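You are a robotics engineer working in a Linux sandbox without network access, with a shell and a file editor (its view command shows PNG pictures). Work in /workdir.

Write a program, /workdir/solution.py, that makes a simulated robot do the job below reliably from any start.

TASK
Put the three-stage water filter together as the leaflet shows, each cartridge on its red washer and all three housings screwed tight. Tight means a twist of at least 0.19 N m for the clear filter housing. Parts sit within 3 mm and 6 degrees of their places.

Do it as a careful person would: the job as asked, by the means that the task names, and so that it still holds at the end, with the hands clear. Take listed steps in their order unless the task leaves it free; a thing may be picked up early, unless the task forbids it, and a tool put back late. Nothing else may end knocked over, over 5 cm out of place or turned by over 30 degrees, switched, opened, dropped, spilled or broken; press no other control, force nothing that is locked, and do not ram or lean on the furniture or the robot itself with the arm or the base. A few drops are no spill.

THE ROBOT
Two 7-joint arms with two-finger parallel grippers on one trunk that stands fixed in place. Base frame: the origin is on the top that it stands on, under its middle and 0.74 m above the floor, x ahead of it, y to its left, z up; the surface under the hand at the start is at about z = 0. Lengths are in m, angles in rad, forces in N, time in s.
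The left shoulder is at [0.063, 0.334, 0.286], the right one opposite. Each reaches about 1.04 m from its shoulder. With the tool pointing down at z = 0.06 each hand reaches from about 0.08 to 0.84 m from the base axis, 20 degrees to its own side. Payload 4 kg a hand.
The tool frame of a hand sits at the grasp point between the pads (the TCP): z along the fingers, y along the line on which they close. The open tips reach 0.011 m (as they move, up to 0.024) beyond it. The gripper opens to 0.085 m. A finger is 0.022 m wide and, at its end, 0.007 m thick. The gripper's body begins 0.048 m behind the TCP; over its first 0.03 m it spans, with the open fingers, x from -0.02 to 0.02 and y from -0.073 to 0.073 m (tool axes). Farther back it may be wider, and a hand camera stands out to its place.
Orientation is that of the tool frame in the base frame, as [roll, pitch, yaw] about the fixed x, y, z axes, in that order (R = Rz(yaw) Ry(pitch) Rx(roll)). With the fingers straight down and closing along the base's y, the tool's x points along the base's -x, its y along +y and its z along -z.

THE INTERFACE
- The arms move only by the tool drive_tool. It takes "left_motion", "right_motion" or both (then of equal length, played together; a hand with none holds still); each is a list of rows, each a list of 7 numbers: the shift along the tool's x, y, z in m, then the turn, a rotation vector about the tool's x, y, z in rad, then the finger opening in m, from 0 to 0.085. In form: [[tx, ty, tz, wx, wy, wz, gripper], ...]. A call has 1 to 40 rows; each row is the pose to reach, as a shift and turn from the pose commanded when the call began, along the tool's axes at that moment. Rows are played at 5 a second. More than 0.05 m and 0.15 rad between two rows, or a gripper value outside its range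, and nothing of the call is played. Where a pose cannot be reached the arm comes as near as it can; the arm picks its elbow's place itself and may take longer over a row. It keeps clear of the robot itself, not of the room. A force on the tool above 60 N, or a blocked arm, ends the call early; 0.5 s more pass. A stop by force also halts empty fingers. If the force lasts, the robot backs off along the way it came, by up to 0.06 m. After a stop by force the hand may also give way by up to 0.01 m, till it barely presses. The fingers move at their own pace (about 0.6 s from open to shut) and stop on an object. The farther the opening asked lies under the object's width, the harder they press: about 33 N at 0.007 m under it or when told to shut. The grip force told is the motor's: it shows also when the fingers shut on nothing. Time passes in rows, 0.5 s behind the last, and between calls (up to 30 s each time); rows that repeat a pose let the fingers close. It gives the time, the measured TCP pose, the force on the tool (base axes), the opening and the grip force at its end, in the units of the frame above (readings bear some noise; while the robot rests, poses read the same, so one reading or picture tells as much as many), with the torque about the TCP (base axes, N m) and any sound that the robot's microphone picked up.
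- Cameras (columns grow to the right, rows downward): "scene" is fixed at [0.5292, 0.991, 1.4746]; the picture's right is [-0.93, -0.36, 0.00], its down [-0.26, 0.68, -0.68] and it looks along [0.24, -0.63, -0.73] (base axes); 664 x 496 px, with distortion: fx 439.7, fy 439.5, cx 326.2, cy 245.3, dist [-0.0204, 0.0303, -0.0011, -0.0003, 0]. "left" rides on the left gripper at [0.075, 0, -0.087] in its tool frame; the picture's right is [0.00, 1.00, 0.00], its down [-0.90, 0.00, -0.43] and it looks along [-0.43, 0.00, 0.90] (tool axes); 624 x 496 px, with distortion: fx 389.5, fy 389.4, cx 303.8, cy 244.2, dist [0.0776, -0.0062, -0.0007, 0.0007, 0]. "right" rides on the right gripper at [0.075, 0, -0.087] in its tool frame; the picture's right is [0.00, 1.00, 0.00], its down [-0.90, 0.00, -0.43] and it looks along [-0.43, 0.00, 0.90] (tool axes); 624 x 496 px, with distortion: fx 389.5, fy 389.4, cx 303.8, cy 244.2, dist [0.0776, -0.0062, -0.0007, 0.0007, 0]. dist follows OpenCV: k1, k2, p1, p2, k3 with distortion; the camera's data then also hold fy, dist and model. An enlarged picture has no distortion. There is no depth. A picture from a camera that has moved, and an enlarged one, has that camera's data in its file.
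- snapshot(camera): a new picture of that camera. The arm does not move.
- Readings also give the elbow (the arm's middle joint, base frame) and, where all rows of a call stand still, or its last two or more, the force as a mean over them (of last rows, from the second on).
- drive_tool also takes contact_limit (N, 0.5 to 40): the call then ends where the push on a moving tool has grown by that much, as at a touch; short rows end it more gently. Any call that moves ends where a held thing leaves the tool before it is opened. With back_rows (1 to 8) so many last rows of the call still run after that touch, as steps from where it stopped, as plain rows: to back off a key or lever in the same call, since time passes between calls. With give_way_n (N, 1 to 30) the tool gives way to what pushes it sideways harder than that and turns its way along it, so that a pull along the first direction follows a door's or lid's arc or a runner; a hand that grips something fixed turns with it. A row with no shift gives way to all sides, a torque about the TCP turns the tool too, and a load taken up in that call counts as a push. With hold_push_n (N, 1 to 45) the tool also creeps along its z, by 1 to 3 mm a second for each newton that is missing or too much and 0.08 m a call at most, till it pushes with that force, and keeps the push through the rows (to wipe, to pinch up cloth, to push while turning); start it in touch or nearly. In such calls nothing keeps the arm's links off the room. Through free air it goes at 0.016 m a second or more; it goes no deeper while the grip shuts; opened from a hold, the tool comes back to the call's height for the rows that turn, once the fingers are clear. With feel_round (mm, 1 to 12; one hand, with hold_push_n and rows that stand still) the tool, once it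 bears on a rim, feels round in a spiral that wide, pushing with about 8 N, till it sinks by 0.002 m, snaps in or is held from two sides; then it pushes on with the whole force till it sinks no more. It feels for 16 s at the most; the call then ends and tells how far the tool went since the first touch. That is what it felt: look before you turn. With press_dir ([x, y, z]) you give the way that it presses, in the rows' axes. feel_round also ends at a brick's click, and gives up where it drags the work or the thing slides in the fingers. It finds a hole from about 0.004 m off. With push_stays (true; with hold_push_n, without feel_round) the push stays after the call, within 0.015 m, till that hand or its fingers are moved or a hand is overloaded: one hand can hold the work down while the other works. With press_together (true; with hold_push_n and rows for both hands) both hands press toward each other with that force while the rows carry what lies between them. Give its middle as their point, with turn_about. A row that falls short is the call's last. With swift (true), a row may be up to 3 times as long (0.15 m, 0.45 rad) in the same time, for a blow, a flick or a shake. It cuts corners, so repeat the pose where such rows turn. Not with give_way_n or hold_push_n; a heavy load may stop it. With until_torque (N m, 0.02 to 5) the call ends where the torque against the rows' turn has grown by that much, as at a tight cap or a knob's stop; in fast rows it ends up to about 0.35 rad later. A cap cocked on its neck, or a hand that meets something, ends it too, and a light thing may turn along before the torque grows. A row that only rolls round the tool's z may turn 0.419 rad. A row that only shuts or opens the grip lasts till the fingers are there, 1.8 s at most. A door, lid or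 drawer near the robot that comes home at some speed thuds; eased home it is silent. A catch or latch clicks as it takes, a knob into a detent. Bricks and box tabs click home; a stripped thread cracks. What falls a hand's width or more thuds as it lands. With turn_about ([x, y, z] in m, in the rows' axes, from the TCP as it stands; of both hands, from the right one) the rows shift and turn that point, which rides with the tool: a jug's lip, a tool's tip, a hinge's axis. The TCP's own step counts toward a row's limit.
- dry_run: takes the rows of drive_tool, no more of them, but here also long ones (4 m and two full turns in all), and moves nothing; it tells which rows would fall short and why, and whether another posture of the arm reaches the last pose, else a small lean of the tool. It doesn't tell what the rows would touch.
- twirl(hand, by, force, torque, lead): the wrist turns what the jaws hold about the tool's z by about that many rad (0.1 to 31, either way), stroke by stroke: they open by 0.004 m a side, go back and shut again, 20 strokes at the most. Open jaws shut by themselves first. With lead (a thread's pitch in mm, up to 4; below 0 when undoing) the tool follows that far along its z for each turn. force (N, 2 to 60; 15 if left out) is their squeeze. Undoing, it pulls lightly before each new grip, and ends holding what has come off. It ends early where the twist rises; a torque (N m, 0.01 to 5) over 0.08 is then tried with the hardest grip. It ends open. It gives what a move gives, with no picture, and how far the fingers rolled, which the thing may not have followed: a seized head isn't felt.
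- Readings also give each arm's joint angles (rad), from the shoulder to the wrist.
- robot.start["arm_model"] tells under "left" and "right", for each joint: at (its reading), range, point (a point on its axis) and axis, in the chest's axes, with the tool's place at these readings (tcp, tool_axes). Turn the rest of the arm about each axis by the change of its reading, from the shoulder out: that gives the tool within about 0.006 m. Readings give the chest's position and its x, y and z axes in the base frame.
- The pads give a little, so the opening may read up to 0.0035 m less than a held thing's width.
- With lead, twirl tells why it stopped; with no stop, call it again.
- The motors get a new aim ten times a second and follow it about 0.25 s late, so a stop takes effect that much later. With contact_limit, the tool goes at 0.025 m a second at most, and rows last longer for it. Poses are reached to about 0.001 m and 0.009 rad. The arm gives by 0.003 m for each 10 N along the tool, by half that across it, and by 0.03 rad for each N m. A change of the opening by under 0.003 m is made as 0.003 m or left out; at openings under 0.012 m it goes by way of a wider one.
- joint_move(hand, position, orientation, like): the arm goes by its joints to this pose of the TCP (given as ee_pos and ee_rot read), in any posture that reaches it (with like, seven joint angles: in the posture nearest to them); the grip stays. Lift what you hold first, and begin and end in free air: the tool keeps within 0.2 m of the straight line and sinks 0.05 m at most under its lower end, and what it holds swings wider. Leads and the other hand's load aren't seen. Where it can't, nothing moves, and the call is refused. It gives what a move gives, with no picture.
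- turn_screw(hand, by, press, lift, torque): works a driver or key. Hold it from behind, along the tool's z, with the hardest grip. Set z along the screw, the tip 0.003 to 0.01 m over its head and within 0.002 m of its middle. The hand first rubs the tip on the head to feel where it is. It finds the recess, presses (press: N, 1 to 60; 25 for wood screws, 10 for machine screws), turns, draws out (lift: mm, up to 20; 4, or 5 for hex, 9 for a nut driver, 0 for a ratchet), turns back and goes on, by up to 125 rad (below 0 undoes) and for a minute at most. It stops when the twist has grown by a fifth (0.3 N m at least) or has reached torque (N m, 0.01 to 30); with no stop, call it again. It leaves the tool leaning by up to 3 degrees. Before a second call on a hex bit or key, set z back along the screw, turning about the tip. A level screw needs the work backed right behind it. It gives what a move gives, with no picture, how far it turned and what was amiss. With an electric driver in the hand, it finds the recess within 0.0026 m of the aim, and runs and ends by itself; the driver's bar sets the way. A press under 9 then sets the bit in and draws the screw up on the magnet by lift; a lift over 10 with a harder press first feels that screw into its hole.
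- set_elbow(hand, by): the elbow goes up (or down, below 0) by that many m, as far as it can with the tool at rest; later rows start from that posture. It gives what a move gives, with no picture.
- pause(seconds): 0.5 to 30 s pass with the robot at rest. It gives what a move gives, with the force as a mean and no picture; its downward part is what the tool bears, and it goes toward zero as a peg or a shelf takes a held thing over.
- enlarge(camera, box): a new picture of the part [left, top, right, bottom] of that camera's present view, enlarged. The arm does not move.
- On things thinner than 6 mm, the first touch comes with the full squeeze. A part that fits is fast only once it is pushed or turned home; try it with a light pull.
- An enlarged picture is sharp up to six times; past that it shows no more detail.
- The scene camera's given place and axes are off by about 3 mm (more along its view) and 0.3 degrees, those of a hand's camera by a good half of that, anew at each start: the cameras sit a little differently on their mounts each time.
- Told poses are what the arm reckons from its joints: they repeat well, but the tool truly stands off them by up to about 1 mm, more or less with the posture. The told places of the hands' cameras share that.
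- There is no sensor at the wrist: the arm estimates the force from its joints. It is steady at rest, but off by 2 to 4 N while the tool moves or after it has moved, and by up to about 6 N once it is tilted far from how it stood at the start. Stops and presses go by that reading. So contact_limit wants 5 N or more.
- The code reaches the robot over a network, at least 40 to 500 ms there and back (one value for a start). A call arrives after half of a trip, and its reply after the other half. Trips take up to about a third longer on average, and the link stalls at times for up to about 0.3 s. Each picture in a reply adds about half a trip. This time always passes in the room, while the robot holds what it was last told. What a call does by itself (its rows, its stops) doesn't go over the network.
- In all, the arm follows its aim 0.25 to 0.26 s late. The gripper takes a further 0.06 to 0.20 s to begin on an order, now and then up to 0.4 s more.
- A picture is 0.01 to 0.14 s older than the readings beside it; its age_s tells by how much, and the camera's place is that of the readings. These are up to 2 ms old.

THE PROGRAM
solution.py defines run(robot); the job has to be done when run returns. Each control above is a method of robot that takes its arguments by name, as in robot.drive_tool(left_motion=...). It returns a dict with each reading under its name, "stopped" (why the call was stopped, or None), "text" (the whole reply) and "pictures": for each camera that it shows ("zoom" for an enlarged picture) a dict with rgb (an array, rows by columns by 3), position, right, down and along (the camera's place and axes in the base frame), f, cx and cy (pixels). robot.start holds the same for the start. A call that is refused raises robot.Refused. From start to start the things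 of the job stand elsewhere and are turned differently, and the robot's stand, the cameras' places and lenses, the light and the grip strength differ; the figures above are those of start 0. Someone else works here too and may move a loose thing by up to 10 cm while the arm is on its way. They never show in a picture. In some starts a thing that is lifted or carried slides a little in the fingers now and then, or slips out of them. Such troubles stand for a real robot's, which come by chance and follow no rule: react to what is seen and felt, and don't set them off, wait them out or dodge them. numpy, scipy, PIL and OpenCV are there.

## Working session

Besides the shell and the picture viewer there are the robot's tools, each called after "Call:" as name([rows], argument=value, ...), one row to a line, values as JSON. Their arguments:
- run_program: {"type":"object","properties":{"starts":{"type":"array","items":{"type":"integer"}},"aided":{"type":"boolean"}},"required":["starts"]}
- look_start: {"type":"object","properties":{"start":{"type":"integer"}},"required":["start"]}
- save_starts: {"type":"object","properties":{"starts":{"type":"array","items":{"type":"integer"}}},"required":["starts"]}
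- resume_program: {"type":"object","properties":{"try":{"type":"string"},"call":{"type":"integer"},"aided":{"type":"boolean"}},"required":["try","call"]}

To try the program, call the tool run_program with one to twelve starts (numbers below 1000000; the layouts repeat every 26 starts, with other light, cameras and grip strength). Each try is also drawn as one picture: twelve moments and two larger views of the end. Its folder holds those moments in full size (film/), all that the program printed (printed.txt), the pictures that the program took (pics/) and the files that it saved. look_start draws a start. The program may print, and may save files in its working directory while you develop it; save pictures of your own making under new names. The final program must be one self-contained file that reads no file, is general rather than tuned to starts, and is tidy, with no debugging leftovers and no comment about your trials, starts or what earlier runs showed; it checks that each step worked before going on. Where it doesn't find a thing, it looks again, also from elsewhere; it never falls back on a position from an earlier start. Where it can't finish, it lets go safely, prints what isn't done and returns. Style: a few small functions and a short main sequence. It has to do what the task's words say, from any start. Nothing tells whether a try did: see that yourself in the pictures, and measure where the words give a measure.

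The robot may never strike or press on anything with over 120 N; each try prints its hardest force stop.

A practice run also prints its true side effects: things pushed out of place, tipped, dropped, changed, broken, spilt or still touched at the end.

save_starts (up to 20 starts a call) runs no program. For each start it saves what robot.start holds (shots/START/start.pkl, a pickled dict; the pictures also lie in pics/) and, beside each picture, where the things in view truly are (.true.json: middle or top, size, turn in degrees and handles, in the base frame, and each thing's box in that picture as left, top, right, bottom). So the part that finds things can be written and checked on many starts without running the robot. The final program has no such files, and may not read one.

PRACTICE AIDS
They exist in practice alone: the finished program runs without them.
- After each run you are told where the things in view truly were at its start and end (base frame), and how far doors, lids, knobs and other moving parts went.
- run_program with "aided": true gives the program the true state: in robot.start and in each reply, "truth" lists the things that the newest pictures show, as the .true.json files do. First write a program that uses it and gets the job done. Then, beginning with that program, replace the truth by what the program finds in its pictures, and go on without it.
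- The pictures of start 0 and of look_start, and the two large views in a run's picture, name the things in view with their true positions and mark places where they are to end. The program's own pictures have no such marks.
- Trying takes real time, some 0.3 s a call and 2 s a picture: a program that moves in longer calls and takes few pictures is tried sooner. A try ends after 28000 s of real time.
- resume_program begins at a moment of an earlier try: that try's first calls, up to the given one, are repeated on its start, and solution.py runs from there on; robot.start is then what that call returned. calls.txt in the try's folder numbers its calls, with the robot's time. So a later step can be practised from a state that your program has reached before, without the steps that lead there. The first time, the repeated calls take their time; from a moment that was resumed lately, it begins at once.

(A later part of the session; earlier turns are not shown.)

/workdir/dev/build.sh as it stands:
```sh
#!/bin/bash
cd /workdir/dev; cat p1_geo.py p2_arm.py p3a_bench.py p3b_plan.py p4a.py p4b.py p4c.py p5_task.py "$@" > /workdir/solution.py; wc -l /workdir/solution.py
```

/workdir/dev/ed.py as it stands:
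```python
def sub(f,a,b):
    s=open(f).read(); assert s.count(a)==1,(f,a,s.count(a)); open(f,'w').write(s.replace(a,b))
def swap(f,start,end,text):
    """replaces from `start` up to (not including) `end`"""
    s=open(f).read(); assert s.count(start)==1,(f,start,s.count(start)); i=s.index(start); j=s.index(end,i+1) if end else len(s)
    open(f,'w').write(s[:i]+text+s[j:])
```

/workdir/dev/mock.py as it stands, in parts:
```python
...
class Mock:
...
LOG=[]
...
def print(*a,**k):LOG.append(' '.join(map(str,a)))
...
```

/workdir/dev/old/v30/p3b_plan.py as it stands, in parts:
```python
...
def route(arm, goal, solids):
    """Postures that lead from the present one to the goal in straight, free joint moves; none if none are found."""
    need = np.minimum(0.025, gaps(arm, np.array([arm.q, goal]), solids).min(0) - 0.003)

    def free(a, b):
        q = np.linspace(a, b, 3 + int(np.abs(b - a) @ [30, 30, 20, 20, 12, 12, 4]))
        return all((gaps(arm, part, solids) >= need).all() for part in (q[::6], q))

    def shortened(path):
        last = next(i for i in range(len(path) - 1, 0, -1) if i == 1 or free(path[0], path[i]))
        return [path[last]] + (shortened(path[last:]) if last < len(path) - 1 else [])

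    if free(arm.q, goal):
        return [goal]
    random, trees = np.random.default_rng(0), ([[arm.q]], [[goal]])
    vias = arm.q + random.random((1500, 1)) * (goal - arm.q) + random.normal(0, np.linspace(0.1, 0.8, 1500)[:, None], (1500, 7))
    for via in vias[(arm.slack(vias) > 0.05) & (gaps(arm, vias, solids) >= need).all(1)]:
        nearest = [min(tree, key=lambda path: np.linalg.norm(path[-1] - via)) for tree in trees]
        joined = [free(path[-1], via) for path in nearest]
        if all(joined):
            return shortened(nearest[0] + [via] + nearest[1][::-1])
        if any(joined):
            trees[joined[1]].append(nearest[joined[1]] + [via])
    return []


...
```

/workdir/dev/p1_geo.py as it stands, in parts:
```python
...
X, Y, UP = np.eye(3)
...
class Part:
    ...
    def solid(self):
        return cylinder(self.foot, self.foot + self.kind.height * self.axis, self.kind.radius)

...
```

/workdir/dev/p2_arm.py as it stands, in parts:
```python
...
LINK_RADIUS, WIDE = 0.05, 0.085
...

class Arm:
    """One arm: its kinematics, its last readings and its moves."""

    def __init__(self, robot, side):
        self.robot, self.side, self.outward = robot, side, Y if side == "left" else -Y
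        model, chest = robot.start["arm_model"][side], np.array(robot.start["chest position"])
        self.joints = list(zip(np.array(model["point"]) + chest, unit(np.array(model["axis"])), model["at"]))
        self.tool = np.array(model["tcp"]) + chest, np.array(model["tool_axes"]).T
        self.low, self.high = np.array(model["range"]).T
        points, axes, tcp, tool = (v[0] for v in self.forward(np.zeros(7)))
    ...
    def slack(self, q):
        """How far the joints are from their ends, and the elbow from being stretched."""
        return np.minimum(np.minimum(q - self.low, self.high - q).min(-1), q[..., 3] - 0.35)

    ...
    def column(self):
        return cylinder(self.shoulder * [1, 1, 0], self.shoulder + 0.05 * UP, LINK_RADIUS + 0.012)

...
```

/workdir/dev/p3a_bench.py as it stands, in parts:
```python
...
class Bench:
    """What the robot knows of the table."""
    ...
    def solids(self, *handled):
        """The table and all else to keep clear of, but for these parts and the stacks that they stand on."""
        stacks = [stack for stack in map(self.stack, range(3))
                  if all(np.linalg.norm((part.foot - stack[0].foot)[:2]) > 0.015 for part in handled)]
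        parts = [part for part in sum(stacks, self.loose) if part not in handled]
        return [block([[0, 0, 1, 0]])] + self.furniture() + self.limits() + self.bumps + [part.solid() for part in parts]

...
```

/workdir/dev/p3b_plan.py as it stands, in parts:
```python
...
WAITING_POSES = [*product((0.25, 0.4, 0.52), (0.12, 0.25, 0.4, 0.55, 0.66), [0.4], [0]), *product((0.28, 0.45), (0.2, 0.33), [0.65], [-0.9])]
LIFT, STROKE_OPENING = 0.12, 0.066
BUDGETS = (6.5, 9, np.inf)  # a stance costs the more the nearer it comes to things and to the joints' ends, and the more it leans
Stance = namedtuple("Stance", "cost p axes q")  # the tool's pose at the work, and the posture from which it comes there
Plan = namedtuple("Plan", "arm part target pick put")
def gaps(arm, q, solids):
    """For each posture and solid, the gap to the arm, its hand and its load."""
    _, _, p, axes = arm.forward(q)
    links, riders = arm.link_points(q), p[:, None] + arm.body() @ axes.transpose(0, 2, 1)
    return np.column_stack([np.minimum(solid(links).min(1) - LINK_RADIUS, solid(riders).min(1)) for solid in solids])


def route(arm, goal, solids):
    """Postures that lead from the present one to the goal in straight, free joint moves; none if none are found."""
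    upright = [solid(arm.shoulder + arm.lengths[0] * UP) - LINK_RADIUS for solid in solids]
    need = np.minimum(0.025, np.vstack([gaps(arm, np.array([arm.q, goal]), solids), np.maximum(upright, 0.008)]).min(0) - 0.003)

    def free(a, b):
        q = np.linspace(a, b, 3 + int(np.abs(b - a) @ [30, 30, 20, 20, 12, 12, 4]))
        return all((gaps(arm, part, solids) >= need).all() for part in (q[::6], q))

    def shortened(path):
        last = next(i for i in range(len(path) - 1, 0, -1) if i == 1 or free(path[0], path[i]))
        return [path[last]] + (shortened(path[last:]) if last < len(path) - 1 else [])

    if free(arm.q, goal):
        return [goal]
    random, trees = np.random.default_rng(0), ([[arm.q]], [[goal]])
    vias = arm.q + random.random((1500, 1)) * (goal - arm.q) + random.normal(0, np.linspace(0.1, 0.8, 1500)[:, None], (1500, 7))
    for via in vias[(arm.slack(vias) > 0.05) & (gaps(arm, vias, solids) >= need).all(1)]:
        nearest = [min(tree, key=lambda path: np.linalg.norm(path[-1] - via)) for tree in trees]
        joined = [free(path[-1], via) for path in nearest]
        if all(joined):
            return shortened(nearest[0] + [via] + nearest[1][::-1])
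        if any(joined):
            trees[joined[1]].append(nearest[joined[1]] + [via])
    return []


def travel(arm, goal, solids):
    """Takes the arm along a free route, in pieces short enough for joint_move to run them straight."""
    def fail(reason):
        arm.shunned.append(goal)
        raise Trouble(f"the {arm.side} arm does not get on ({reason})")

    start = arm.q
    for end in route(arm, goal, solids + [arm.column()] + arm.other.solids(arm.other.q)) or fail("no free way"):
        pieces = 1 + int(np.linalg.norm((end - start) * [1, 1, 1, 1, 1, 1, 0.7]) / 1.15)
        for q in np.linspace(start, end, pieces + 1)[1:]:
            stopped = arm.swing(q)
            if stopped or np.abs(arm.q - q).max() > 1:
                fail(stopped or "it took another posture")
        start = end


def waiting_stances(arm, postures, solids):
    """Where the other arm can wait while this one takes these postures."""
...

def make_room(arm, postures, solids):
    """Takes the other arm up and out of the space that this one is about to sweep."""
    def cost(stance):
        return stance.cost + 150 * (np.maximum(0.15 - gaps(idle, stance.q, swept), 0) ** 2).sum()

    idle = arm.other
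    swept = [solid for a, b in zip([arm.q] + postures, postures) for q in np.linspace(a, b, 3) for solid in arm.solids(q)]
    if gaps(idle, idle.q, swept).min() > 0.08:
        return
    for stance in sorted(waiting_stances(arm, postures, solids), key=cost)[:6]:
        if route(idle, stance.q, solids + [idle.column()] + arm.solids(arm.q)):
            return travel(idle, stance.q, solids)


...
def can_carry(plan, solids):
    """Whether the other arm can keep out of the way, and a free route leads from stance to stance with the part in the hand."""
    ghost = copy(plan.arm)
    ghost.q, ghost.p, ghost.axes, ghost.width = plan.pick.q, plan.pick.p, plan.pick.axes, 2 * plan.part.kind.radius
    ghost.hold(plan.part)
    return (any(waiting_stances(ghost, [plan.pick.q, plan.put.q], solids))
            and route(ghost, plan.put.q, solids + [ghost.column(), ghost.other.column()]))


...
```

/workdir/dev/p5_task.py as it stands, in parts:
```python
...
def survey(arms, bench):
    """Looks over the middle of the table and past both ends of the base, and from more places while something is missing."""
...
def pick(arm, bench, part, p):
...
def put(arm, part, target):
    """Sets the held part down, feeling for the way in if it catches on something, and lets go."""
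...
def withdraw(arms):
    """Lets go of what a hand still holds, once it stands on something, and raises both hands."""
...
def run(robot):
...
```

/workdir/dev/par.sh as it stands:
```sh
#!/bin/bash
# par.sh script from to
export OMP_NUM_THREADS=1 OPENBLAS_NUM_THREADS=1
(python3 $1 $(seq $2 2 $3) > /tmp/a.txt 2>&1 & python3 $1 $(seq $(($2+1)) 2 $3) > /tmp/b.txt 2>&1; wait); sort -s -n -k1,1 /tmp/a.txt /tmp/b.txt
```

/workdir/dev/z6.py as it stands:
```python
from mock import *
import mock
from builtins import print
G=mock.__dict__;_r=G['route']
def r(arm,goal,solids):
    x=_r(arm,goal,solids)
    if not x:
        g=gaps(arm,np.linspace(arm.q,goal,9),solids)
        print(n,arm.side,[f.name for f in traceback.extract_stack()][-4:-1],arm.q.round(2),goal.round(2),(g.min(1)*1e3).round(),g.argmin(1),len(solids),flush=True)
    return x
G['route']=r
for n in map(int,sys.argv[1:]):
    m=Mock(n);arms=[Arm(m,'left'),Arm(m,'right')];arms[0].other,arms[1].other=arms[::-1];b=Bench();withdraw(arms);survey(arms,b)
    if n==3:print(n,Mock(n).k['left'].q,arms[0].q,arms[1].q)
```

```bash
cd /workdir/dev; python3 - <<'E'
from ed import *
sub('p3b_plan.py','''    for via in vias[(arm.slack''','''    vias[::5, :2] = 0  # only through upright does the elbow get from the front to the back without swinging out
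    for via in vias[(arm.slack''')
E
./build.sh; time ./par.sh z6.py 0 25
```

```text
1108 /workdir/solution.py
3 left ['survey', 'look_round', 'travel'] [ 1.02  0.26  0.76  1.35 -0.18  1.59 -1.85] [-0.76 -0.32 -1.2   1.64 -0.29  1.61 -2.01] [45. 23. 23.  3.  8. 13. 28. 50. 80.] [5 5 5 5 4 4 4 4 4] 13
3 [ 0.545  0.462 -0.172  1.076  0.079  1.609  2.444] [ 1.018  0.265  0.762  1.353 -0.181  1.595 -1.849] [-0.706 -0.154 -0.     1.732 -0.     1.564 -2.436]
4 left ['survey', 'look_round', 'travel'] [ 1.02  0.26  0.76  1.35 -0.18  1.59 -1.85] [-0.76 -0.31 -1.21  1.64 -0.29  1.61 -2.01] [45. 23. 23.  4.  8. 13. 28. 51. 80.] [5 5 5 5 4 4 4 4 4] 13
5 right ['survey', 'look_round', 'travel'] [ 1.02  0.26  0.76  1.35 -0.18  1.59 -1.85] [-0.98 -0.47 -1.28  1.58 -0.45  1.69 -1.9 ] [45. 23. 10. -2.  9. 25. 53. 85. 93.] [7 7 7 7 6 6 6 2 2] 13
6 left ['survey', 'look_round', 'travel'] [ 1.02  0.26  0.76  1.35 -0.18  1.59 -1.85] [-0.71 -0.32 -1.12  1.67 -0.29  1.62 -1.97] [45. 23. 23.  3.  8. 12. 26. 48. 77.] [5 5 5 5 4 4 4 4 4] 13
7 right ['survey', 'look_round', 'travel'] [ 1.02  0.26  0.76  1.35 -0.18  1.59 -1.85] [-0.78 -0.31 -1.23  1.63 -0.3   1.61 -2.02] [45. 23. 23.  4.  8. 14. 28. 52. 81.] [7 7 7 7 6 6 6 6 6] 13
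10 left ['survey', 'look_round', 'travel'] [ 1.02  0.26  0.76  1.35 -0.18  1.59 -1.85] [-0.75 -0.32 -1.19  1.65 -0.29  1.61 -2.  ] [45. 23. 23.  3.  8. 13. 27. 50. 79.] [5 5 5 5 4 4 4 4 4] 13
11 left ['survey', 'look_round', 'travel'] [ 1.02  0.26  0.76  1.35 -0.18  1.59 -1.85] [-0.77 -0.31 -1.23  1.64 -0.3   1.61 -2.02] [45. 23. 23.  4.  8. 13. 28. 51. 81.] [5 5 5 5 4 4 4 4 4] 13
13 left ['survey', 'look_round', 'travel'] [ 1.02  0.26  0.76  1.35 -0.18  1.6  -1.85] [-0.73 -0.32 -1.15  1.66 -0.29  1.62 -1.98] [45. 23. 24.  3.  8. 12. 27. 49. 78.] [5 5 5 5 4 4 4 4 4] 13
14 left ['survey', 'look_round', 'travel'] [ 1.02  0.26  0.76  1.35 -0.18  1.59 -1.85] [-0.78 -0.31 -1.23  1.63 -0.3   1.61 -2.02] [45. 23. 23.  4.  8. 14. 28. 52. 81.] [5 5 5 5 4 4 4 4 4] 13
15 left ['survey', 'look_round', 'travel'] [ 1.02  0.26  0.76  1.35 -0.18  1.59 -1.85] [-0.79 -0.31 -1.25  1.63 -0.3   1.61 -2.03] [45. 23. 23.  4.  8. 14. 29. 52. 82.] [5 5 5 5 4 4 4 4 4] 13
16 left ['survey', 'look_round', 'travel'] [ 1.02  0.26  0.76  1.35 -0.18  1.59 -1.85] [-0.8  -0.31 -1.27  1.62 -0.3   1.61 -2.04] [45. 23. 23.  4.  8. 14. 29. 53. 83.] [5 5 5 5 4 4 4 4 4] 13
18 right ['survey', 'look_round', 'travel'] [ 1.02  0.26  0.76  1.35 -0.18  1.6  -1.85] [-0.76 -0.31 -1.2   1.64 -0.29  1.61 -2.01] [45. 23. 23.  3.  8. 13. 27. 50. 80.] [7 7 7 7 6 6 6 6 6] 13
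19 right ['survey', 'look_round', 'travel'] [ 1.02  0.26  0.76  1.35 -0.18  1.6  -1.85] [-0.85 -0.31 -1.35  1.6  -0.31  1.61 -2.07] [45. 22. 23.  4.  8. 15. 31. 56. 87.] [7 7 7 7 6 6 6 6 6] 13
20 left ['survey', 'look_round', 'travel'] [ 1.02  0.26  0.76  1.35 -0.18  1.59 -1.85] [-0.82 -0.31 -1.29  1.61 -0.3   1.61 -2.05] [45. 22. 23.  4.  8. 14. 30. 54. 84.] [5 5 5 5 4 4 4 4 4] 13
21 right ['survey', 'look_round', 'travel'] [ 1.02  0.26  0.76  1.35 -0.18  1.59 -1.85] [-0.97 -0.47 -1.27  1.59 -0.45  1.69 -1.89] [45. 23. 10. -2.  8. 25. 52. 85. 92.] [7 7 7 7 6 6 6 2 2] 13
23 left ['survey', 'look_round', 'travel'] [ 1.02  0.26  0.76  1.35 -0.18  1.6  -1.85] [-0.72 -0.32 -1.13  1.66 -0.29  1.62 -1.97] [45. 23. 23.  3.  8. 12. 26. 49. 78.] [5 5 5 5 4 4 4 4 4] 13
24 left ['survey', 'look_round', 'travel'] [ 1.02  0.26  0.76  1.35 -0.18  1.59 -1.85] [-0.7  -0.32 -1.09  1.68 -0.28  1.62 -1.95] [45. 23. 23.  2.  7. 11. 25. 47. 76.] [5 5 5 5 4 4 4 4 4] 13
25 left ['survey', 'look_round', 'travel'] [ 1.02  0.26  0.76  1.35 -0.18  1.59 -1.85] [-0.76 -0.32 -1.2   1.64 -0.29  1.61 -2.01] [45. 23. 23.  4.  8. 13. 28. 50. 80.] [5 5 5 5 4 4 4 4 4] 13
real	0m7.227s
user	0m12.399s
sys	0m0.252s
```

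```bash
cd /workdir/dev; cat > z7.py <<'E'
from mock import *
import mock
from builtins import print
G=mock.__dict__;_r=G['route']
np.set_printoptions(linewidth=200,suppress=True)
def r(arm,goal,solids):
    x=_r(arm,goal,solids)
    if not x:
        upright = [solid(arm.shoulder + arm.lengths[0] * UP) - LINK_RADIUS for solid in solids]
        print('up',(np.array(upright)*1e3).round()); print((gaps(arm,np.array([arm.q,goal]),solids)*1e3).round())
        print(arm.shoulder,arm.lengths,arm.signs,arm.low,arm.high)
        for q2 in np.arange(-1.5,1.6,.3):
            v=(arm.q+goal)/2;v[:2]=0;v[2]=q2
            print(round(q2,1),(gaps(arm,v,solids)[0]*1e3).round(),(gaps(arm,np.linspace(arm.q,v,20),solids).min(0)*1e3).round()[[4,5,10,11,12]],(gaps(arm,np.linspace(goal,v,20),solids).min(0)*1e3).round()[[4,5,10,11,12]])
        sys.exit()
    return x
G['route']=r
for n in map(int,sys.argv[1:]):
    m=Mock(n);arms=[Arm(m,'left'),Arm(m,'right')];arms[0].other,arms[1].other=arms[::-1];b=Bench();withdraw(arms);survey(arms,b)
E
python3 z7.py 3
```

```text
up [ 613.  300.  210.  377.   15.   70. 1012.  972.  321.  654.  517.  479.  452.]
[[420. 255. 260.  97.  85.  45. 826. 786. 205. 489. 389. 169. 146.]
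 [303. 176. 105.  95.  80. 105. 787. 747. 190. 380. 297. 198. 166.]]
[0.06  0.33  0.286] [0.421 0.314 0.31 ] [-1.  1.  1.  1.  1.  1.  1.] [-3.054 -2.199 -3.054  0.035 -3.054 -2.042 -3.054] [3.054 2.199 3.054 2.531 3.054 2.042 3.054]
-1.5 [313.  29. 162. 133.   4.  73. 671. 631. 216. 243. 202. 209. 242.] [  4.  12. 185. 124.  56.] [  4.  73. 196. 184. 142.]
-1.2 [317.  98. 204. 133.   6.  49. 677. 637. 216. 250. 202. 180. 176.] [  6.  13. 202. 140.  68.] [  6.  49. 202. 180. 139.]
-0.9 [330. 185. 205. 133.   7.  30. 720. 680. 216. 317. 269. 176. 116.] [  7.  13. 269. 160.  88.] [  7.  30. 269. 176. 116.]
-0.6 [361. 268. 206. 133.   9.  14. 794. 754. 216. 398. 349. 199. 124.] [  9.  13. 349. 169. 124.] [  9.  14. 297. 198. 124.]
-0.3 [407. 293. 208. 133.   9.  -2. 881. 841. 216. 480. 434. 254. 205.] [  9.  -6. 389. 169. 146.] [  9.  -2. 297. 198. 166.]
0.0 [461. 293. 210. 133.  10. -27. 957. 917. 216. 565. 514. 338. 287.] [ 10. -27. 389. 169. 146.] [ 10. -27. 297. 198. 166.]
0.3 [ 514.  294.  211.  133.  -80. -120. 1016.  976.  216.  608.  523.  432.  365.] [ -80. -120.  389.  169.  146.] [ -80. -120.  297.  198.  166.]
0.6 [ 521.  295.  213.  133. -166. -196. 1017.  977.  216.  609.  523.  483.  449.] [-166. -196.  389.  169.  146.] [-166. -196.  297.  198.  166.]
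0.9 [ 521.  296.  214.  133. -234. -179. 1018.  978.  216.  610.  524.  484.  454.] [-234. -212.  389.  169.  146.] [-234. -197.  297.  198.  166.]
1.2 [ 522.  298.  214.  133. -296.  -92. 1019.  979.  216.  611.  526.  485.  455.] [-296. -217.  389.  169.  146.] [-296. -191.  297.  198.  166.]
1.5 [ 523.  299.  215.  133. -341.  -14. 1021.  981.  216.  612.  528.  486.  456.] [-341. -218.  389.  169.  146.] [-341. -178.  297.  198.  166.]
```

```bash
cd /workdir/dev; cp old/v30/p3b_plan.py p3b_plan.py; python3 - <<'E'
from ed import *
sub('p3b_plan.py','''def make_room(arm''','''def reachable(arm, stances, solids):
    return (stance for stance in stances if route(arm, stance.q, solids + [arm.column()] + arm.other.solids(arm.other.q)))


def make_room(arm''')
sub('p3b_plan.py','''    for stance in sorted(waiting_stances(arm, postures, solids), key=cost)[:6]:
        if route(idle, stance.q, solids + [idle.column()] + arm.solids(arm.q)):
            return travel(idle, stance.q, solids)
''','''    stance = next(reachable(idle, sorted(waiting_stances(arm, postures, solids), key=cost), solids), None)
    if stance:
        travel(idle, stance.q, solids)
''')
sub('p3b_plan.py','''    return (any(waiting_stances(ghost, [plan.pick.q, plan.put.q], solids))
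''','''    return (any(reachable(ghost.other, waiting_stances(ghost, [plan.pick.q, plan.put.q], solids), solids))
''')
E
./build.sh; export OMP_NUM_THREADS=1 OPENBLAS_NUM_THREADS=1; (KS=345 timeout 550 python3 -W ignore y6.py 3 8 > /tmp/a.txt 2>&1 & KS=345 timeout 550 python3 -W ignore y6.py 6 11 > /tmp/b.txt 2>&1; wait); cat /tmp/a.txt /tmp/b.txt | cut -c1-260
```

```text
1110 /workdir/solution.py
3 3 OK [0.196 0.066] -150 [('upl', 60, 2.8, 3.5), ('fitl', 0, 0.5, 0.2)] [] low -1 51s 
3 4 OK [0.195 0.014] 172 [('layr', 0, 1.8, 0.5), ('upr', 60, 1.2, 3.1), ('fitl', 0, 0.4, 0.5)] [] low 21 180s 
6 3 OK [0.135 0.156] 135 [('layr', 0, 0.6, 0.7), ('upr', 45, 2.6, 1.6), ('fitr', 0, 0.3, 0.4)] [] low 31 543s 
```

```bash
cd /workdir/dev; pgrep -af python | head; diff old/v30/p3b_plan.py p3b_plan.py; cat /tmp/a.txt /tmp/b.txt | cut -c1-200; cat f4.py | head -40
```

```text
73a74,77
> def reachable(arm, stances, solids):
>     return (stance for stance in stances if route(arm, stance.q, solids + [arm.column()] + arm.other.solids(arm.other.q)))
> 
> 
83,85c87,89
<     for stance in sorted(waiting_stances(arm, postures, solids), key=cost)[:6]:
<         if route(idle, stance.q, solids + [idle.column()] + arm.solids(arm.q)):
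<             return travel(idle, stance.q, solids)
---
>     stance = next(reachable(idle, sorted(waiting_stances(arm, postures, solids), key=cost), solids), None)
>     if stance:
>         travel(idle, stance.q, solids)
147c151
<     return (any(waiting_stances(ghost, [plan.pick.q, plan.put.q], solids))
---
>     return (any(reachable(ghost.other, waiting_stances(ghost, [plan.pick.q, plan.put.q], solids), solids))
3 3 OK [0.196 0.066] -150 [('upl', 60, 2.8, 3.5), ('fitl', 0, 0.5, 0.2)] [] low -1 51s 
3 4 OK [0.195 0.014] 172 [('layr', 0, 1.8, 0.5), ('upr', 60, 1.2, 3.1), ('fitl', 0, 0.4, 0.5)] [] low 21 180s 
6 3 OK [0.135 0.156] 135 [('layr', 0, 0.6, 0.7), ('upr', 45, 2.6, 1.6), ('fitr', 0, 0.3, 0.4)] [] low 31 543s 
from mock import *
import mock
from builtins import print
def cases(n,count=8):
    rng=np.random.default_rng(n);m=Mock(n);arms=[Arm(m,'left'),Arm(m,'right')];arms[0].other,arms[1].other=arms[::-1];b0=Bench();withdraw(arms);survey(arms,b0)
    for c in range(count):
        k=[3,4,5,6,7,8,6,8][c%8];b=replace(b0,loose=[replace(p) for p in b0.loose],fitted=[],turned=[20.,20.,20.])
        for kind,st in STEPS[:k+1]:
            seat=b.seated(kind,st);p=min((p for p in b.loose if p.kind is kind),key=lambda p:np.linalg.norm(p.foot-seat.foot))
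            if len(b.fitted)<k:b.loose.remove(p);b.fitted.append((kind,st))
        home=p.foot.copy()
        while True:
            a=rng.uniform(0,2*np.pi);p.axis=np.array([np.cos(a),np.sin(a),0]);p.foot=np.append(home[:2]+rng.normal(0,.035,2)+.015*p.axis[:2],kind.radius+.002)
            S=b.solids(p)[1:]+[x.column() for x in arms];del S[6:10]
            if clearance(np.vstack([p.points(),p.middle]),S)>0.001:break
        yield m,arms,b,p,seat,k
if __name__=='__main__':
  for n in map(int,sys.argv[1:]):
    for m,arms,b,p,seat,k in cases(n):
        b.loose=[q for q in b.loose];t=time.time();ok=None
        for h in b.free_homes(p):
            ok=plan_move(arms,b,p,h,from_above)
            if ok:break
        G=list(grasps(p))
        picks={(a.side[0],round(np.degrees(g[0]))) for g in G for a in arms if work_stance(a,p,g,from_above,b.solids(p),a.q)} if not ok else ''
        puts={(a.side[0],round(np.degrees(g[0]))) for g in G[::3] for a in arms for h in b.free_homes(p) if work_stance(a,h,g,from_above,b.solids(p),a.q)} if not ok else ''
        print(n,k,p.kind.name[:2],'OK' if ok else 'NO',p.middle[:2],round(np.degrees(heading(p.axis))),sorted(picks),sorted(puts),flush=True)
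```

```bash
cd /workdir/dev; cp old/v30/p3b_plan.py p3b_plan.py; python3 - <<'E'
from ed import *
f='p3b_plan.py'
sub(f,'def route(arm, goal, solids):','def route(arm, goal, solids, margin=MARGINS[0]):')
sub(f,'need = np.minimum(0.025, gaps','need = np.minimum(margin, gaps')
sub(f,'def travel(arm, goal, solids):','def travel(arm, goal, solids, margin=MARGINS[0]):')
sub(f,'arm.other.solids(arm.other.q)) or fail','arm.other.solids(arm.other.q), margin) or fail')
sub(f,'''    for stance in sorted(waiting_stances(arm, postures, solids), key=cost)[:6]:
        if route(idle, stance.q, solids + [idle.column()] + arm.solids(arm.q)):
            return travel(idle, stance.q, solids)
''','''    for margin, stance in product(MARGINS, sorted(waiting_stances(arm, postures, solids), key=cost)[:6]):
        if route(idle, stance.q, solids + [idle.column()] + arm.solids(arm.q), margin):
            return travel(idle, stance.q, solids, margin)
''')
sub(f,'''LIFT, STROKE_OPENING = 0.12, 0.066
''','''LIFT, STROKE_OPENING = 0.12, 0.066
MARGINS = (0.025, 0.002)  # the gap kept on a route, and the least one for an idle arm that is hemmed in
''')
E
./build.sh; export OMP_NUM_THREADS=1 OPENBLAS_NUM_THREADS=1; (KS=345 timeout 500 python3 -W ignore y6.py 3 8 > /tmp/a.txt 2>&1 & KS=345 timeout 500 python3 -W ignore y6.py 6 11 > /tmp/b.txt 2>&1; wait); cat /tmp/a.txt /tmp/b.txt | cut -c1-260
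```

```text
1107 /workdir/solution.py
3 3 OK [0.196 0.066] -150 [('upl', 60, 2.8, 3.5), ('fitl', 0, 0.5, 0.2)] [] low -1 10s 
3 4 OK [0.195 0.014] 172 [('layr', 0, 1.8, 0.5), ('upr', 60, 1.2, 3.1), ('fitl', 0, 0.4, 0.5)] [] low 21 39s 
3 5 NO [0.325 0.206] 41 [('layr', 0, 0.8, 0.3), ('layr', 0, 1.0, 0.3), ('layr', 0, 0.9, 0.5), ('layr', 0, 1.1, 0.5), ('layr', 0, 1.1, 0.5), ('layr', 0, 1.3, 0.6)] ['right  (refused: 3 -2).', 'right  (refused: 3 3).', 'right  (refused: 3 8).', 'right  (refused:
6 3 NO [0.135 0.156] 135 [('layr', 0, 0.7, 1.2), ('layr', 0, 0.8, 1.1), ('layr', 0, 1.2, 1.3), ('layr', 0, 1.4, 0.7), ('layr', 0, 1.8, 0.7), ('layr', 0, 1.8, 0.9)] ['right  (refused: 1 9).', 'right  (refused: 1 15).', ' left  (refused: 3 -42).', 'right  (refus
6 4 OK [0.282 0.11 ] 44 [('upl', 45, 2.1, 1.9), ('fitl', 0, 0.6, 0.5)] [] low 25 18s 
6 5 OK [0.252 0.159] 3 [('upr', 45, 1.9, 1.6), ('upr', 45, 2.0, 1.7), ('upl', 45, 1.8, 1.9), ('fitl', 20, 1.1, 1.1)] ['right  (refused: 3 0).', 'right  (refused: 3 11).'] low 25 98s 
11 3 OK [0.359 0.193] 46 [('layr', 0, 0.7, 0.3), ('layr', 0, 1.0, 0.4), ('layr', 0, 1.1, 0.4), ('layr', 0, 1.1, 0.5), ('layl', 0, 1.1, 0.5), ('upl', 60, 1.4, 3.0), ('fitl', 0, 0.4, 0.2)] ['right  (refused: 3 13).', 'right  (refused: 3 -10).', 'right  (refused:
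```

```bash
cd /workdir/dev; cat > z8.py <<'E'
S=open('y6.py').read()
S=S.replace("for n in map(int,sys.argv[1:]):",'''np.set_printoptions(linewidth=200,suppress=True)
_mr=G['make_room']
def mr(arm,postures,solids):
    idle=arm.other;q0=idle.q
    _mr(arm,postures,solids)
    if B[0] and gaps(arm,postures,idle.solids(idle.q)).min()<.022:
        W=list(waiting_stances(arm,postures,solids));al=solids+[idle.column()]+arm.solids(arm.q)
        print('idle',idle.side,idle.q.round(2),(gaps(idle,idle.q,al)[0]*1e3).round(),'arm',arm.q.round(2),arm.p.round(2))
        for s in W[:12]:
            g=gaps(idle,np.linspace(idle.q,s.q,20),al)
            print('  ',s.p.round(2),s.q.round(2),round(s.cost,1),(g.min()*1e3).round(),g.min(0).argmin(),g.min(1).argmin(),(g[-1].min()*1e3).round(),g[-1].argmin(),len(al))
        sys.exit()
G['make_room']=mr
for n in map(int,sys.argv[1:]):''')
exec(S)
E
export OMP_NUM_THREADS=1 OPENBLAS_NUM_THREADS=1; (KS=5 timeout 300 python3 -W ignore z8.py 3 > /tmp/a.txt 2>&1 & KS=3 timeout 300 python3 -W ignore z8.py 6 > /tmp/b.txt 2>&1; wait); cat /tmp/a.txt /tmp/b.txt | cut -c1-260
```

```text
idle left [ 1.02  0.26  0.76  1.35 -0.18  1.59 -1.85] [377. 420. 255. 260. 337. 415. 143.  66.  26. 983. 943. 342. 643. 751. 671. 391. 405. 332. 440. 454. 389. 499. 511. 205. 489. 429. 419. 512.] arm [-0.71 -0.15 -0.    1.73 -0.    1.56 -2.44] [ 0.25 -0.49  0.
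   [0.45 0.2  0.65] [-0.7  -0.38 -0.7   1.29 -0.18  1.23 -0.11] 0.8 -34.0 8 10 51.0 8 28
   [0.45 0.2  0.65] [-0.7  -0.38 -0.7   1.29 -0.18  1.23 -1.68] 0.7 -34.0 8 10 29.0 8 28
   [0.45 0.2  0.65] [-0.95 -0.46 -0.7   1.29  2.71 -1.28  0.07] 1.6 -155.0 8 7 52.0 8 28
   [0.45 0.2  0.65] [-0.7  -0.38 -0.7   1.29 -0.18  1.23  1.47] 0.9 -34.0 8 10 72.0 8 28
idle left [ 1.02  0.26  0.76  1.35 -0.18  1.59 -1.85] [377. 420. 255. 260. 337. 379. 141.  65.  25. 972. 932. 392. 314. 304. 646. 758. 684. 393. 408. 437. 450. 491. 503. 205. 489. 428. 418. 496.] arm [-0.66 -0.18 -0.    1.75 -0.    1.57 -2.49] [ 0.25 -0.48  0.
   [0.45 0.2  0.65] [-0.7  -0.38 -0.7   1.29 -0.18  1.23 -0.11] 0.8 -28.0 8 11 56.0 7 28
   [0.45 0.2  0.65] [-0.7  -0.38 -0.7   1.29 -0.18  1.23 -1.68] 0.7 -28.0 8 11 56.0 7 28
   [0.45 0.2  0.65] [-0.95 -0.46 -0.7   1.29  2.71 -1.28  0.07] 1.6 -96.0 8 8 88.0 8 28
   [0.45 0.2  0.65] [-0.7  -0.38 -0.7   1.29 -0.18  1.23  1.47] 0.9 -28.0 8 11 56.0 7 28
```

```bash
cd /workdir/dev; python3 - <<'E'
from ed import *
sub('p3b_plan.py','''    for via in vias[(arm.slack''','''    vias[::5, :2] = 0  # the elbow has to pass right over the shoulder to get behind it without swinging out
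    for via in vias[(arm.slack''')
E
./build.sh; export OMP_NUM_THREADS=1 OPENBLAS_NUM_THREADS=1; (KS=5 timeout 300 python3 -W ignore z8.py 3 11 > /tmp/a.txt 2>&1 & KS=35 timeout 300 python3 -W ignore z8.py 6 > /tmp/b.txt 2>&1; wait); cat /tmp/a.txt /tmp/b.txt | cut -c1-260
```

```text
1108 /workdir/solution.py
idle left [ 1.02  0.26  0.76  1.35 -0.18  1.59 -1.85] [377. 420. 255. 260. 337. 415. 143.  66.  26. 983. 943. 342. 643. 751. 671. 391. 405. 332. 440. 454. 389. 499. 511. 205. 489. 429. 419. 512.] arm [-0.71 -0.15 -0.    1.73 -0.    1.56 -2.44] [ 0.25 -0.49  0.
   [0.45 0.2  0.65] [-0.7  -0.38 -0.7   1.29 -0.18  1.23 -0.11] 0.8 -34.0 8 10 51.0 8 28
   [0.45 0.2  0.65] [-0.7  -0.38 -0.7   1.29 -0.18  1.23 -1.68] 0.7 -34.0 8 10 29.0 8 28
   [0.45 0.2  0.65] [-0.95 -0.46 -0.7   1.29  2.71 -1.28  0.07] 1.6 -155.0 8 7 52.0 8 28
   [0.45 0.2  0.65] [-0.7  -0.38 -0.7   1.29 -0.18  1.23  1.47] 0.9 -34.0 8 10 72.0 8 28
idle left [ 1.02  0.26  0.76  1.35 -0.18  1.59 -1.85] [377. 420. 255. 260. 337. 379. 141.  65.  25. 972. 932. 392. 314. 304. 646. 758. 684. 393. 408. 437. 450. 491. 503. 205. 489. 428. 418. 496.] arm [-0.66 -0.18 -0.    1.75 -0.    1.57 -2.49] [ 0.25 -0.48  0.
   [0.45 0.2  0.65] [-0.7  -0.38 -0.7   1.29 -0.18  1.23 -0.11] 0.8 -28.0 8 11 56.0 7 28
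   [0.45 0.2  0.65] [-0.7  -0.38 -0.7   1.29 -0.18  1.23 -1.68] 0.7 -28.0 8 11 56.0 7 28
   [0.45 0.2  0.65] [-0.95 -0.46 -0.7   1.29  2.71 -1.28  0.07] 1.6 -96.0 8 8 88.0 8 28
   [0.45 0.2  0.65] [-0.7  -0.38 -0.7   1.29 -0.18  1.23  1.47] 0.9 -28.0 8 11 56.0 7 28
```

```bash
cd /workdir/dev; cp old/v30/p3b_plan.py p3b_plan.py; python3 - <<'E'
from ed import *
f='p3b_plan.py'
sub(f,'''    for stance in sorted(waiting_stances(arm, postures, solids), key=cost)[:6]:
        if route(idle, stance.q, solids + [idle.column()] + arm.solids(arm.q)):
            return travel(idle, stance.q, solids)
''','''    goals = [stance.q for stance in sorted(waiting_stances(arm, postures, solids), key=cost)[:6]]
    for q in goals + [twin(q) for q in goals]:
        if idle.slack(q) > 0.06 and route(idle, q, solids + [idle.column()] + arm.solids(arm.q)):
            return travel(idle, q, solids)
''')
sub('p2_arm.py','''class Arm:
''','''def twin(q):
    """The other joint angles that put every link in the same place, with the shoulder turned half round."""
    return np.array([q[0] - np.copysign(np.pi, q[0]), -q[1], q[2] - np.copysign(np.pi, q[2]), *q[3:]])


class Arm:
''')
E
./build.sh; export OMP_NUM_THREADS=1 OPENBLAS_NUM_THREADS=1; (KS=345 timeout 500 python3 -W ignore z8.py 3 11 > /tmp/a.txt 2>&1 & KS=345 timeout 500 python3 -W ignore z8.py 6 8 > /tmp/b.txt 2>&1; wait); cat /tmp/a.txt /tmp/b.txt | cut -c1-260
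```

```text
1112 /workdir/solution.py
3 3 OK [0.196 0.066] -150 [('upl', 60, 2.8, 3.5), ('fitl', 0, 0.5, 0.2)] [] low -1 10s 
3 4 OK [0.195 0.014] 172 [('layr', 0, 1.8, 0.5), ('upr', 60, 1.2, 3.1), ('fitl', 0, 0.4, 0.5)] [] low 21 38s 
3 5 OK [0.325 0.206] 41 [('layr', 0, 0.8, 0.3), ('upr', 45, 1.7, 1.6), ('fitl', 10, 1.1, 0.9)] [] low 56 58s 
11 3 OK [0.359 0.193] 46 [('layr', 0, 0.7, 0.3), ('upl', 60, 1.7, 3.0), ('fitl', 0, 0.4, 0.2)] [] low 56 36s 
11 4 OK [0.318 0.026] 10 [('upl', 45, 2.0, 1.5), ('fitl', 0, 0.5, 0.5)] [] low 40 11s 
11 5 OK [0.324 0.227] 25 [('layr', 0, 0.7, 0.3), ('upr', 45, 1.8, 1.5), ('fitl', 10, 1.1, 0.9)] [] low 58 51s 
6 3 OK [0.135 0.156] 135 [('layr', 0, 0.7, 1.2), ('upl', 60, 1.8, 3.5), ('fitl', 0, 0.3, 0.2)] [] low 48 27s 
6 4 OK [0.282 0.11 ] 44 [('upl', 45, 2.3, 1.9), ('fitl', 0, 0.6, 0.5)] [] low 42 17s 
6 5 OK [0.252 0.159] 3 [('upr', 45, 1.9, 1.6), ('fitl', 20, 1.2, 1.1)] [] low 48 30s 
8 3 OK [0.148 0.125] 118 [('layr', 0, 1.7, 0.7), ('upl', 45, 2.7, 1.9), ('fitl', 0, 0.3, 0.2)] [] low 32 29s 
8 4 OK [0.196 0.103] 158 [('upr', 45, 2.2, 1.9), ('fitl', 10, 1.0, 0.8)] [] low 48 19s 
8 5 OK [0.187 0.192] 172 [('layr', 0, 0.7, 0.4), ('upr', 45, 1.7, 1.4), ('fitl', 20, 1.2, 1.1)] [] low 33 85s 
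```

```bash
cd /workdir/dev; time ./par.sh mock.py 0 25 | cut -c1-220; cat y9.py
```

```text
0 [16, 'The filter is assembled.'] sim 500s calls 337 cpu 12s []
1 [12, 'The filter is assembled.'] sim 540s calls 353 cpu 36s []
2 [12, 'The filter is assembled.'] sim 563s calls 363 cpu 33s ['limit left [ 1.32  0.97 -0.14  0.23  0.13  1.94 -1.59] <module> run withdraw slide']
3 [12, 'The filter is assembled.'] sim 538s calls 349 cpu 32s []
4 [12, 'The filter is assembled.'] sim 550s calls 354 cpu 37s []
5 [12, 'The filter is assembled.'] sim 561s calls 365 cpu 24s []
6 [12, 'The filter is assembled.'] sim 543s calls 353 cpu 23s ['limit right [-0.15  0.18 -1.26  2.1   0.22  1.17 -3.06] deliver put lower slide']
7 [12, 'The filter is assembled.'] sim 552s calls 354 cpu 21s ['limit right [ 1.37  0.99  0.13  0.25 -0.12  1.9  -1.1 ] <module> run withdraw slide']
8 [12, 'The filter is assembled.'] sim 531s calls 348 cpu 23s ['limit right [-0.49  0.13 -1.38  2.01  0.16  1.29 -3.06] deliver put lower slide']
9 [12, 'The filter is assembled.'] sim 541s calls 354 cpu 35s []
10 [12, 'Trying again: the left arm does not get on (no free way).', 12, 'The filter is assembled.'] sim 606s calls 375 cpu 37s ['limit left [ 1.39  0.61  0.12  1.5   3.06 -1.03  2.16] persist screw wind spin']
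11 [12, 'The filter is assembled.'] sim 547s calls 352 cpu 35s []
12 [8, 'The filter is assembled.'] sim 468s calls 327 cpu 12s []
13 [12, 'The filter is assembled.'] sim 545s calls 352 cpu 29s []
14 [12, 'The filter is assembled.'] sim 545s calls 356 cpu 29s []
15 [12, 'The filter is assembled.'] sim 561s calls 359 cpu 44s []
16 [12, 'The filter is assembled.'] sim 556s calls 354 cpu 34s []
17 [12, 'The filter is assembled.'] sim 527s calls 348 cpu 34s []
18 [12, 'The filter is assembled.'] sim 546s calls 349 cpu 24s ['limit right [ 1.35  0.99  0.14  0.27 -0.13  1.89 -0.55] <module> run withdraw slide']
19 [12, 'The filter is assembled.'] sim 552s calls 352 cpu 23s ['limit right [ 1.35  1.09  0.11  0.2  -0.1   1.85 -0.83] <module> run withdraw slide']
20 [12, 'The filter is assembled.'] sim 545s calls 353 cpu 29s []
21 [12, 'The filter is assembled.'] sim 535s calls 348 cpu 21s []
22 [12, 'The filter is assembled.'] sim 529s calls 349 cpu 35s []
23 [12, 'The filter is assembled.'] sim 535s calls 350 cpu 30s []
24 [12, 'The filter is assembled.'] sim 548s calls 368 cpu 23s ['limit right [-0.18  0.17 -1.3   2.07  0.2   1.21 -3.06] deliver put lower slide']
25 [12, 'The filter is assembled.'] sim 554s calls 368 cpu 32s []
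# gap to the other arm at each joint_move goal, normal flow
from mock import *
import mock
from builtins import print
GP=[];_jm=Mock.joint_move
def jm(s,hand,position,orientation,like):
    a=s.k[hand];o=s.k['left' if hand=='right' else 'right'];a.width=s.w[hand]
    g=gaps(a,np.array(like),o.solids(o.q))[0];GP.append((round(g.min()*1e3),int(g.argmin()),[f.name for f in traceback.extract_stack() if f.name in('approach','deliver','screw','survey','make_room')][-1][:4]))
    return _jm(s,hand,position,orientation,like)
Mock.joint_move=jm
if __name__=='__main__':
  for n in map(int,sys.argv[1:]):
    m=Mock(n);t=time.time();LOG.clear();GP.clear();run(m)
    print(n,LOG[1:],sorted(GP)[:3],len(GP),f'{m.t:.0f}s cpu {time.time()-t:.0f}',flush=True)
real	6m37.353s
user	12m14.651s
sys	0m4.543s
```

```bash
cd /workdir/dev; cat > z9.py <<'E'
from mock import *
import mock
from builtins import print
G=mock.__dict__;_r=G['route']
np.set_printoptions(linewidth=200,suppress=True)
def r(arm,goal,solids):
    x=_r(arm,goal,solids);st=[f.name for f in traceback.extract_stack()][-4:-1]
    if not x:
        g=gaps(arm,np.linspace(arm.q,goal,9),solids)
        print(n,arm.side,st,arm.q.round(2),goal.round(2),(g.min(1)*1e3).round(),g.argmin(1),len(solids),flush=True)
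    elif st[-2]=='make_room' : print('room',arm.side,arm.q.round(2),goal.round(2),len(x))
    return x
G['route']=r
for n in map(int,sys.argv[1:]):
    m=Mock(n);run(m);print(LOG)
E
python3 z9.py 10
```

```text
10 left ['survey', 'look_round', 'travel'] [ 1.02  0.26  0.76  1.35 -0.18  1.59 -1.85] [-0.75 -0.32 -1.19  1.65 -0.29  1.61 -2.  ] [45. 23. 23.  3.  8. 13. 27. 50. 79.] [5 5 5 5 4 4 4 4 4] 13
room right [-0.7  -0.16 -0.    1.73 -0.    1.56 -2.44] [-0.77  0.39 -0.    1.07  0.    1.68 -2.37] 1
10 left ['fit', 'approach', 'make_room'] [ 1.18  0.57  0.    1.76 -0.71  0.49 -1.91] [-0.7  -0.38 -0.7   1.29 -0.18  1.23 -0.11] [ 46.  54.   9. -11. -14. -23. -12.  14.  53.] [5 8 8 8 7 7 7 7 7] 28
10 left ['fit', 'approach', 'make_room'] [ 1.18  0.57  0.    1.76 -0.71  0.49 -1.91] [-0.7  -0.38 -0.7   1.29 -0.18  1.23 -1.68] [ 46.  54.   9. -11. -14. -23. -12.  14.  33.] [5 8 8 8 7 7 7 7 8] 28
10 left ['fit', 'approach', 'make_room'] [ 1.18  0.57  0.    1.76 -0.71  0.49 -1.91] [-0.7  -0.38 -0.7   1.29 -0.18  1.23  1.47] [ 46.  54.   9. -11. -14. -23. -12.  14.  53.] [5 8 8 8 7 7 7 7 7] 28
room left [ 1.18  0.57  0.    1.76 -0.71  0.49 -1.91] [ 1.22  0.18  1.19  1.47 -0.17  1.6  -0.03] 1
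room right [ 1.11  0.02  0.03  2.08 -0.    1.04 -2.39] [-0.   -0.3  -0.    1.36 -0.    1.19 -1.57] 1
10 left ['plan_fit', 'plan_move', 'can_carry'] [-0.97 -0.38 -1.32  2.21 -0.42  1.07  1.19] [ 1.35  0.65  0.    1.22 -0.    1.27 -0.04] [ 77.  28.  -8. -24. -14. -10.  26.   7.  10.] [ 7  7  7  7  7  8  8 19 19] 24
room left [ 1.24  0.53 -0.    1.44 -0.24  0.89 -2.43] [ 1.35  0.37  1.22  1.33 -0.35  1.67 -1.76] 1
10 left ['persist', 'screw', 'travel'] [ 1.35  0.37  1.22  1.33 -0.35  1.67 -1.76] [ 1.06  0.83 -0.68  1.04 -2.65 -1.42 -0.85] [ 59.  33.  -9. -39. -57. -85. -71. -73. -89.] [ 8 27 27 27 26 26 27 27 27] 28
10 left ['survey', 'look_round', 'travel'] [ 1.26  0.38  1.21  1.35 -0.36  1.64  2.9 ] [-0.92 -0.46 -1.14  1.65 -0.42  1.69  2.9 ] [ 57.  16.  -1. -37. -39. -19.   7.  45.  85.] [8 8 8 8 8 8 7 7 3] 28
10 left ['fit', 'approach', 'make_room'] [ 1.62  0.79  0.64  1.02  2.7  -1.45  0.2 ] [-0.95 -0.46 -0.7   1.29  2.71 -1.28  1.65] [ 20.  80.  63.   2.  -8. -25. -17.  18.  34.] [24  5  8  8  8  8  8  8  8] 28
10 left ['fit', 'approach', 'make_room'] [ 1.62  0.79  0.64  1.02  2.7  -1.45  0.2 ] [-0.95 -0.46 -0.7   1.29  2.71 -1.28  0.07] [ 20.  76.  63.   2.  -8. -25. -17.  18.  64.] [24  5  8  8  8  8  8  8  8] 28
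10 left ['fit', 'approach', 'make_room'] [ 1.62  0.79  0.64  1.02  2.7  -1.45  0.2 ] [-0.95 -0.46 -0.7   1.29  2.71 -1.28 -1.5 ] [ 20.  75.  63.   2.  -8. -25. -17.  18.  81.] [24  5  8  8  8  8  8  8  8] 28
room left [ 1.62  0.79  0.64  1.02  2.7  -1.45  0.2 ] [ 0.67  0.48  0.93  1.09  2.76 -1.73  0.13] 1
room right [0.95 0.11 0.   2.   0.03 1.37 0.09] [-0.   -0.3  -0.    1.36 -0.    1.19  0.  ] 1
10 left ['fit', 'approach', 'make_room'] [ 1.72  0.6   0.69  1.4   2.76 -1.28  0.34] [-0.95 -0.46 -0.7   1.29  2.71 -1.28  1.65] [ 51.  84.  33.   2. -18. -25. -11.  23.  34.] [18  8  8  8  8  7  8  8  8] 28
10 left ['fit', 'approach', 'make_room'] [ 1.72  0.6   0.69  1.4   2.76 -1.28  0.34] [-0.7  -0.38 -0.7   1.29 -0.18  1.23 -0.11] [ 51.  83.  13.  12.  -3. -24. -19.   2.  53.] [18  5 27  8  7  7  7  8  7] 28
10 left ['fit', 'approach', 'make_room'] [ 1.72  0.6   0.69  1.4   2.76 -1.28  0.34] [-0.95 -0.46 -0.7   1.29  2.71 -1.28  0.07] [ 51.  84.  33.   2. -18. -25. -11.  23.  64.] [18  8  8  8  8  7  8  8  8] 28
room left [ 1.72  0.6   0.69  1.4   2.76 -1.28  0.34] [ 1.22  0.18  1.19  1.47 -0.17  1.6  -0.03] 3
room right [ 1.08  0.14  0.    1.92 -0.01  1.25 -0.03] [-0.   -0.3  -0.    1.36 -0.    1.19  0.  ] 1
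[12, 'Trying again: the left arm does not get on (no free way).', 12, 'The filter is assembled.']
```

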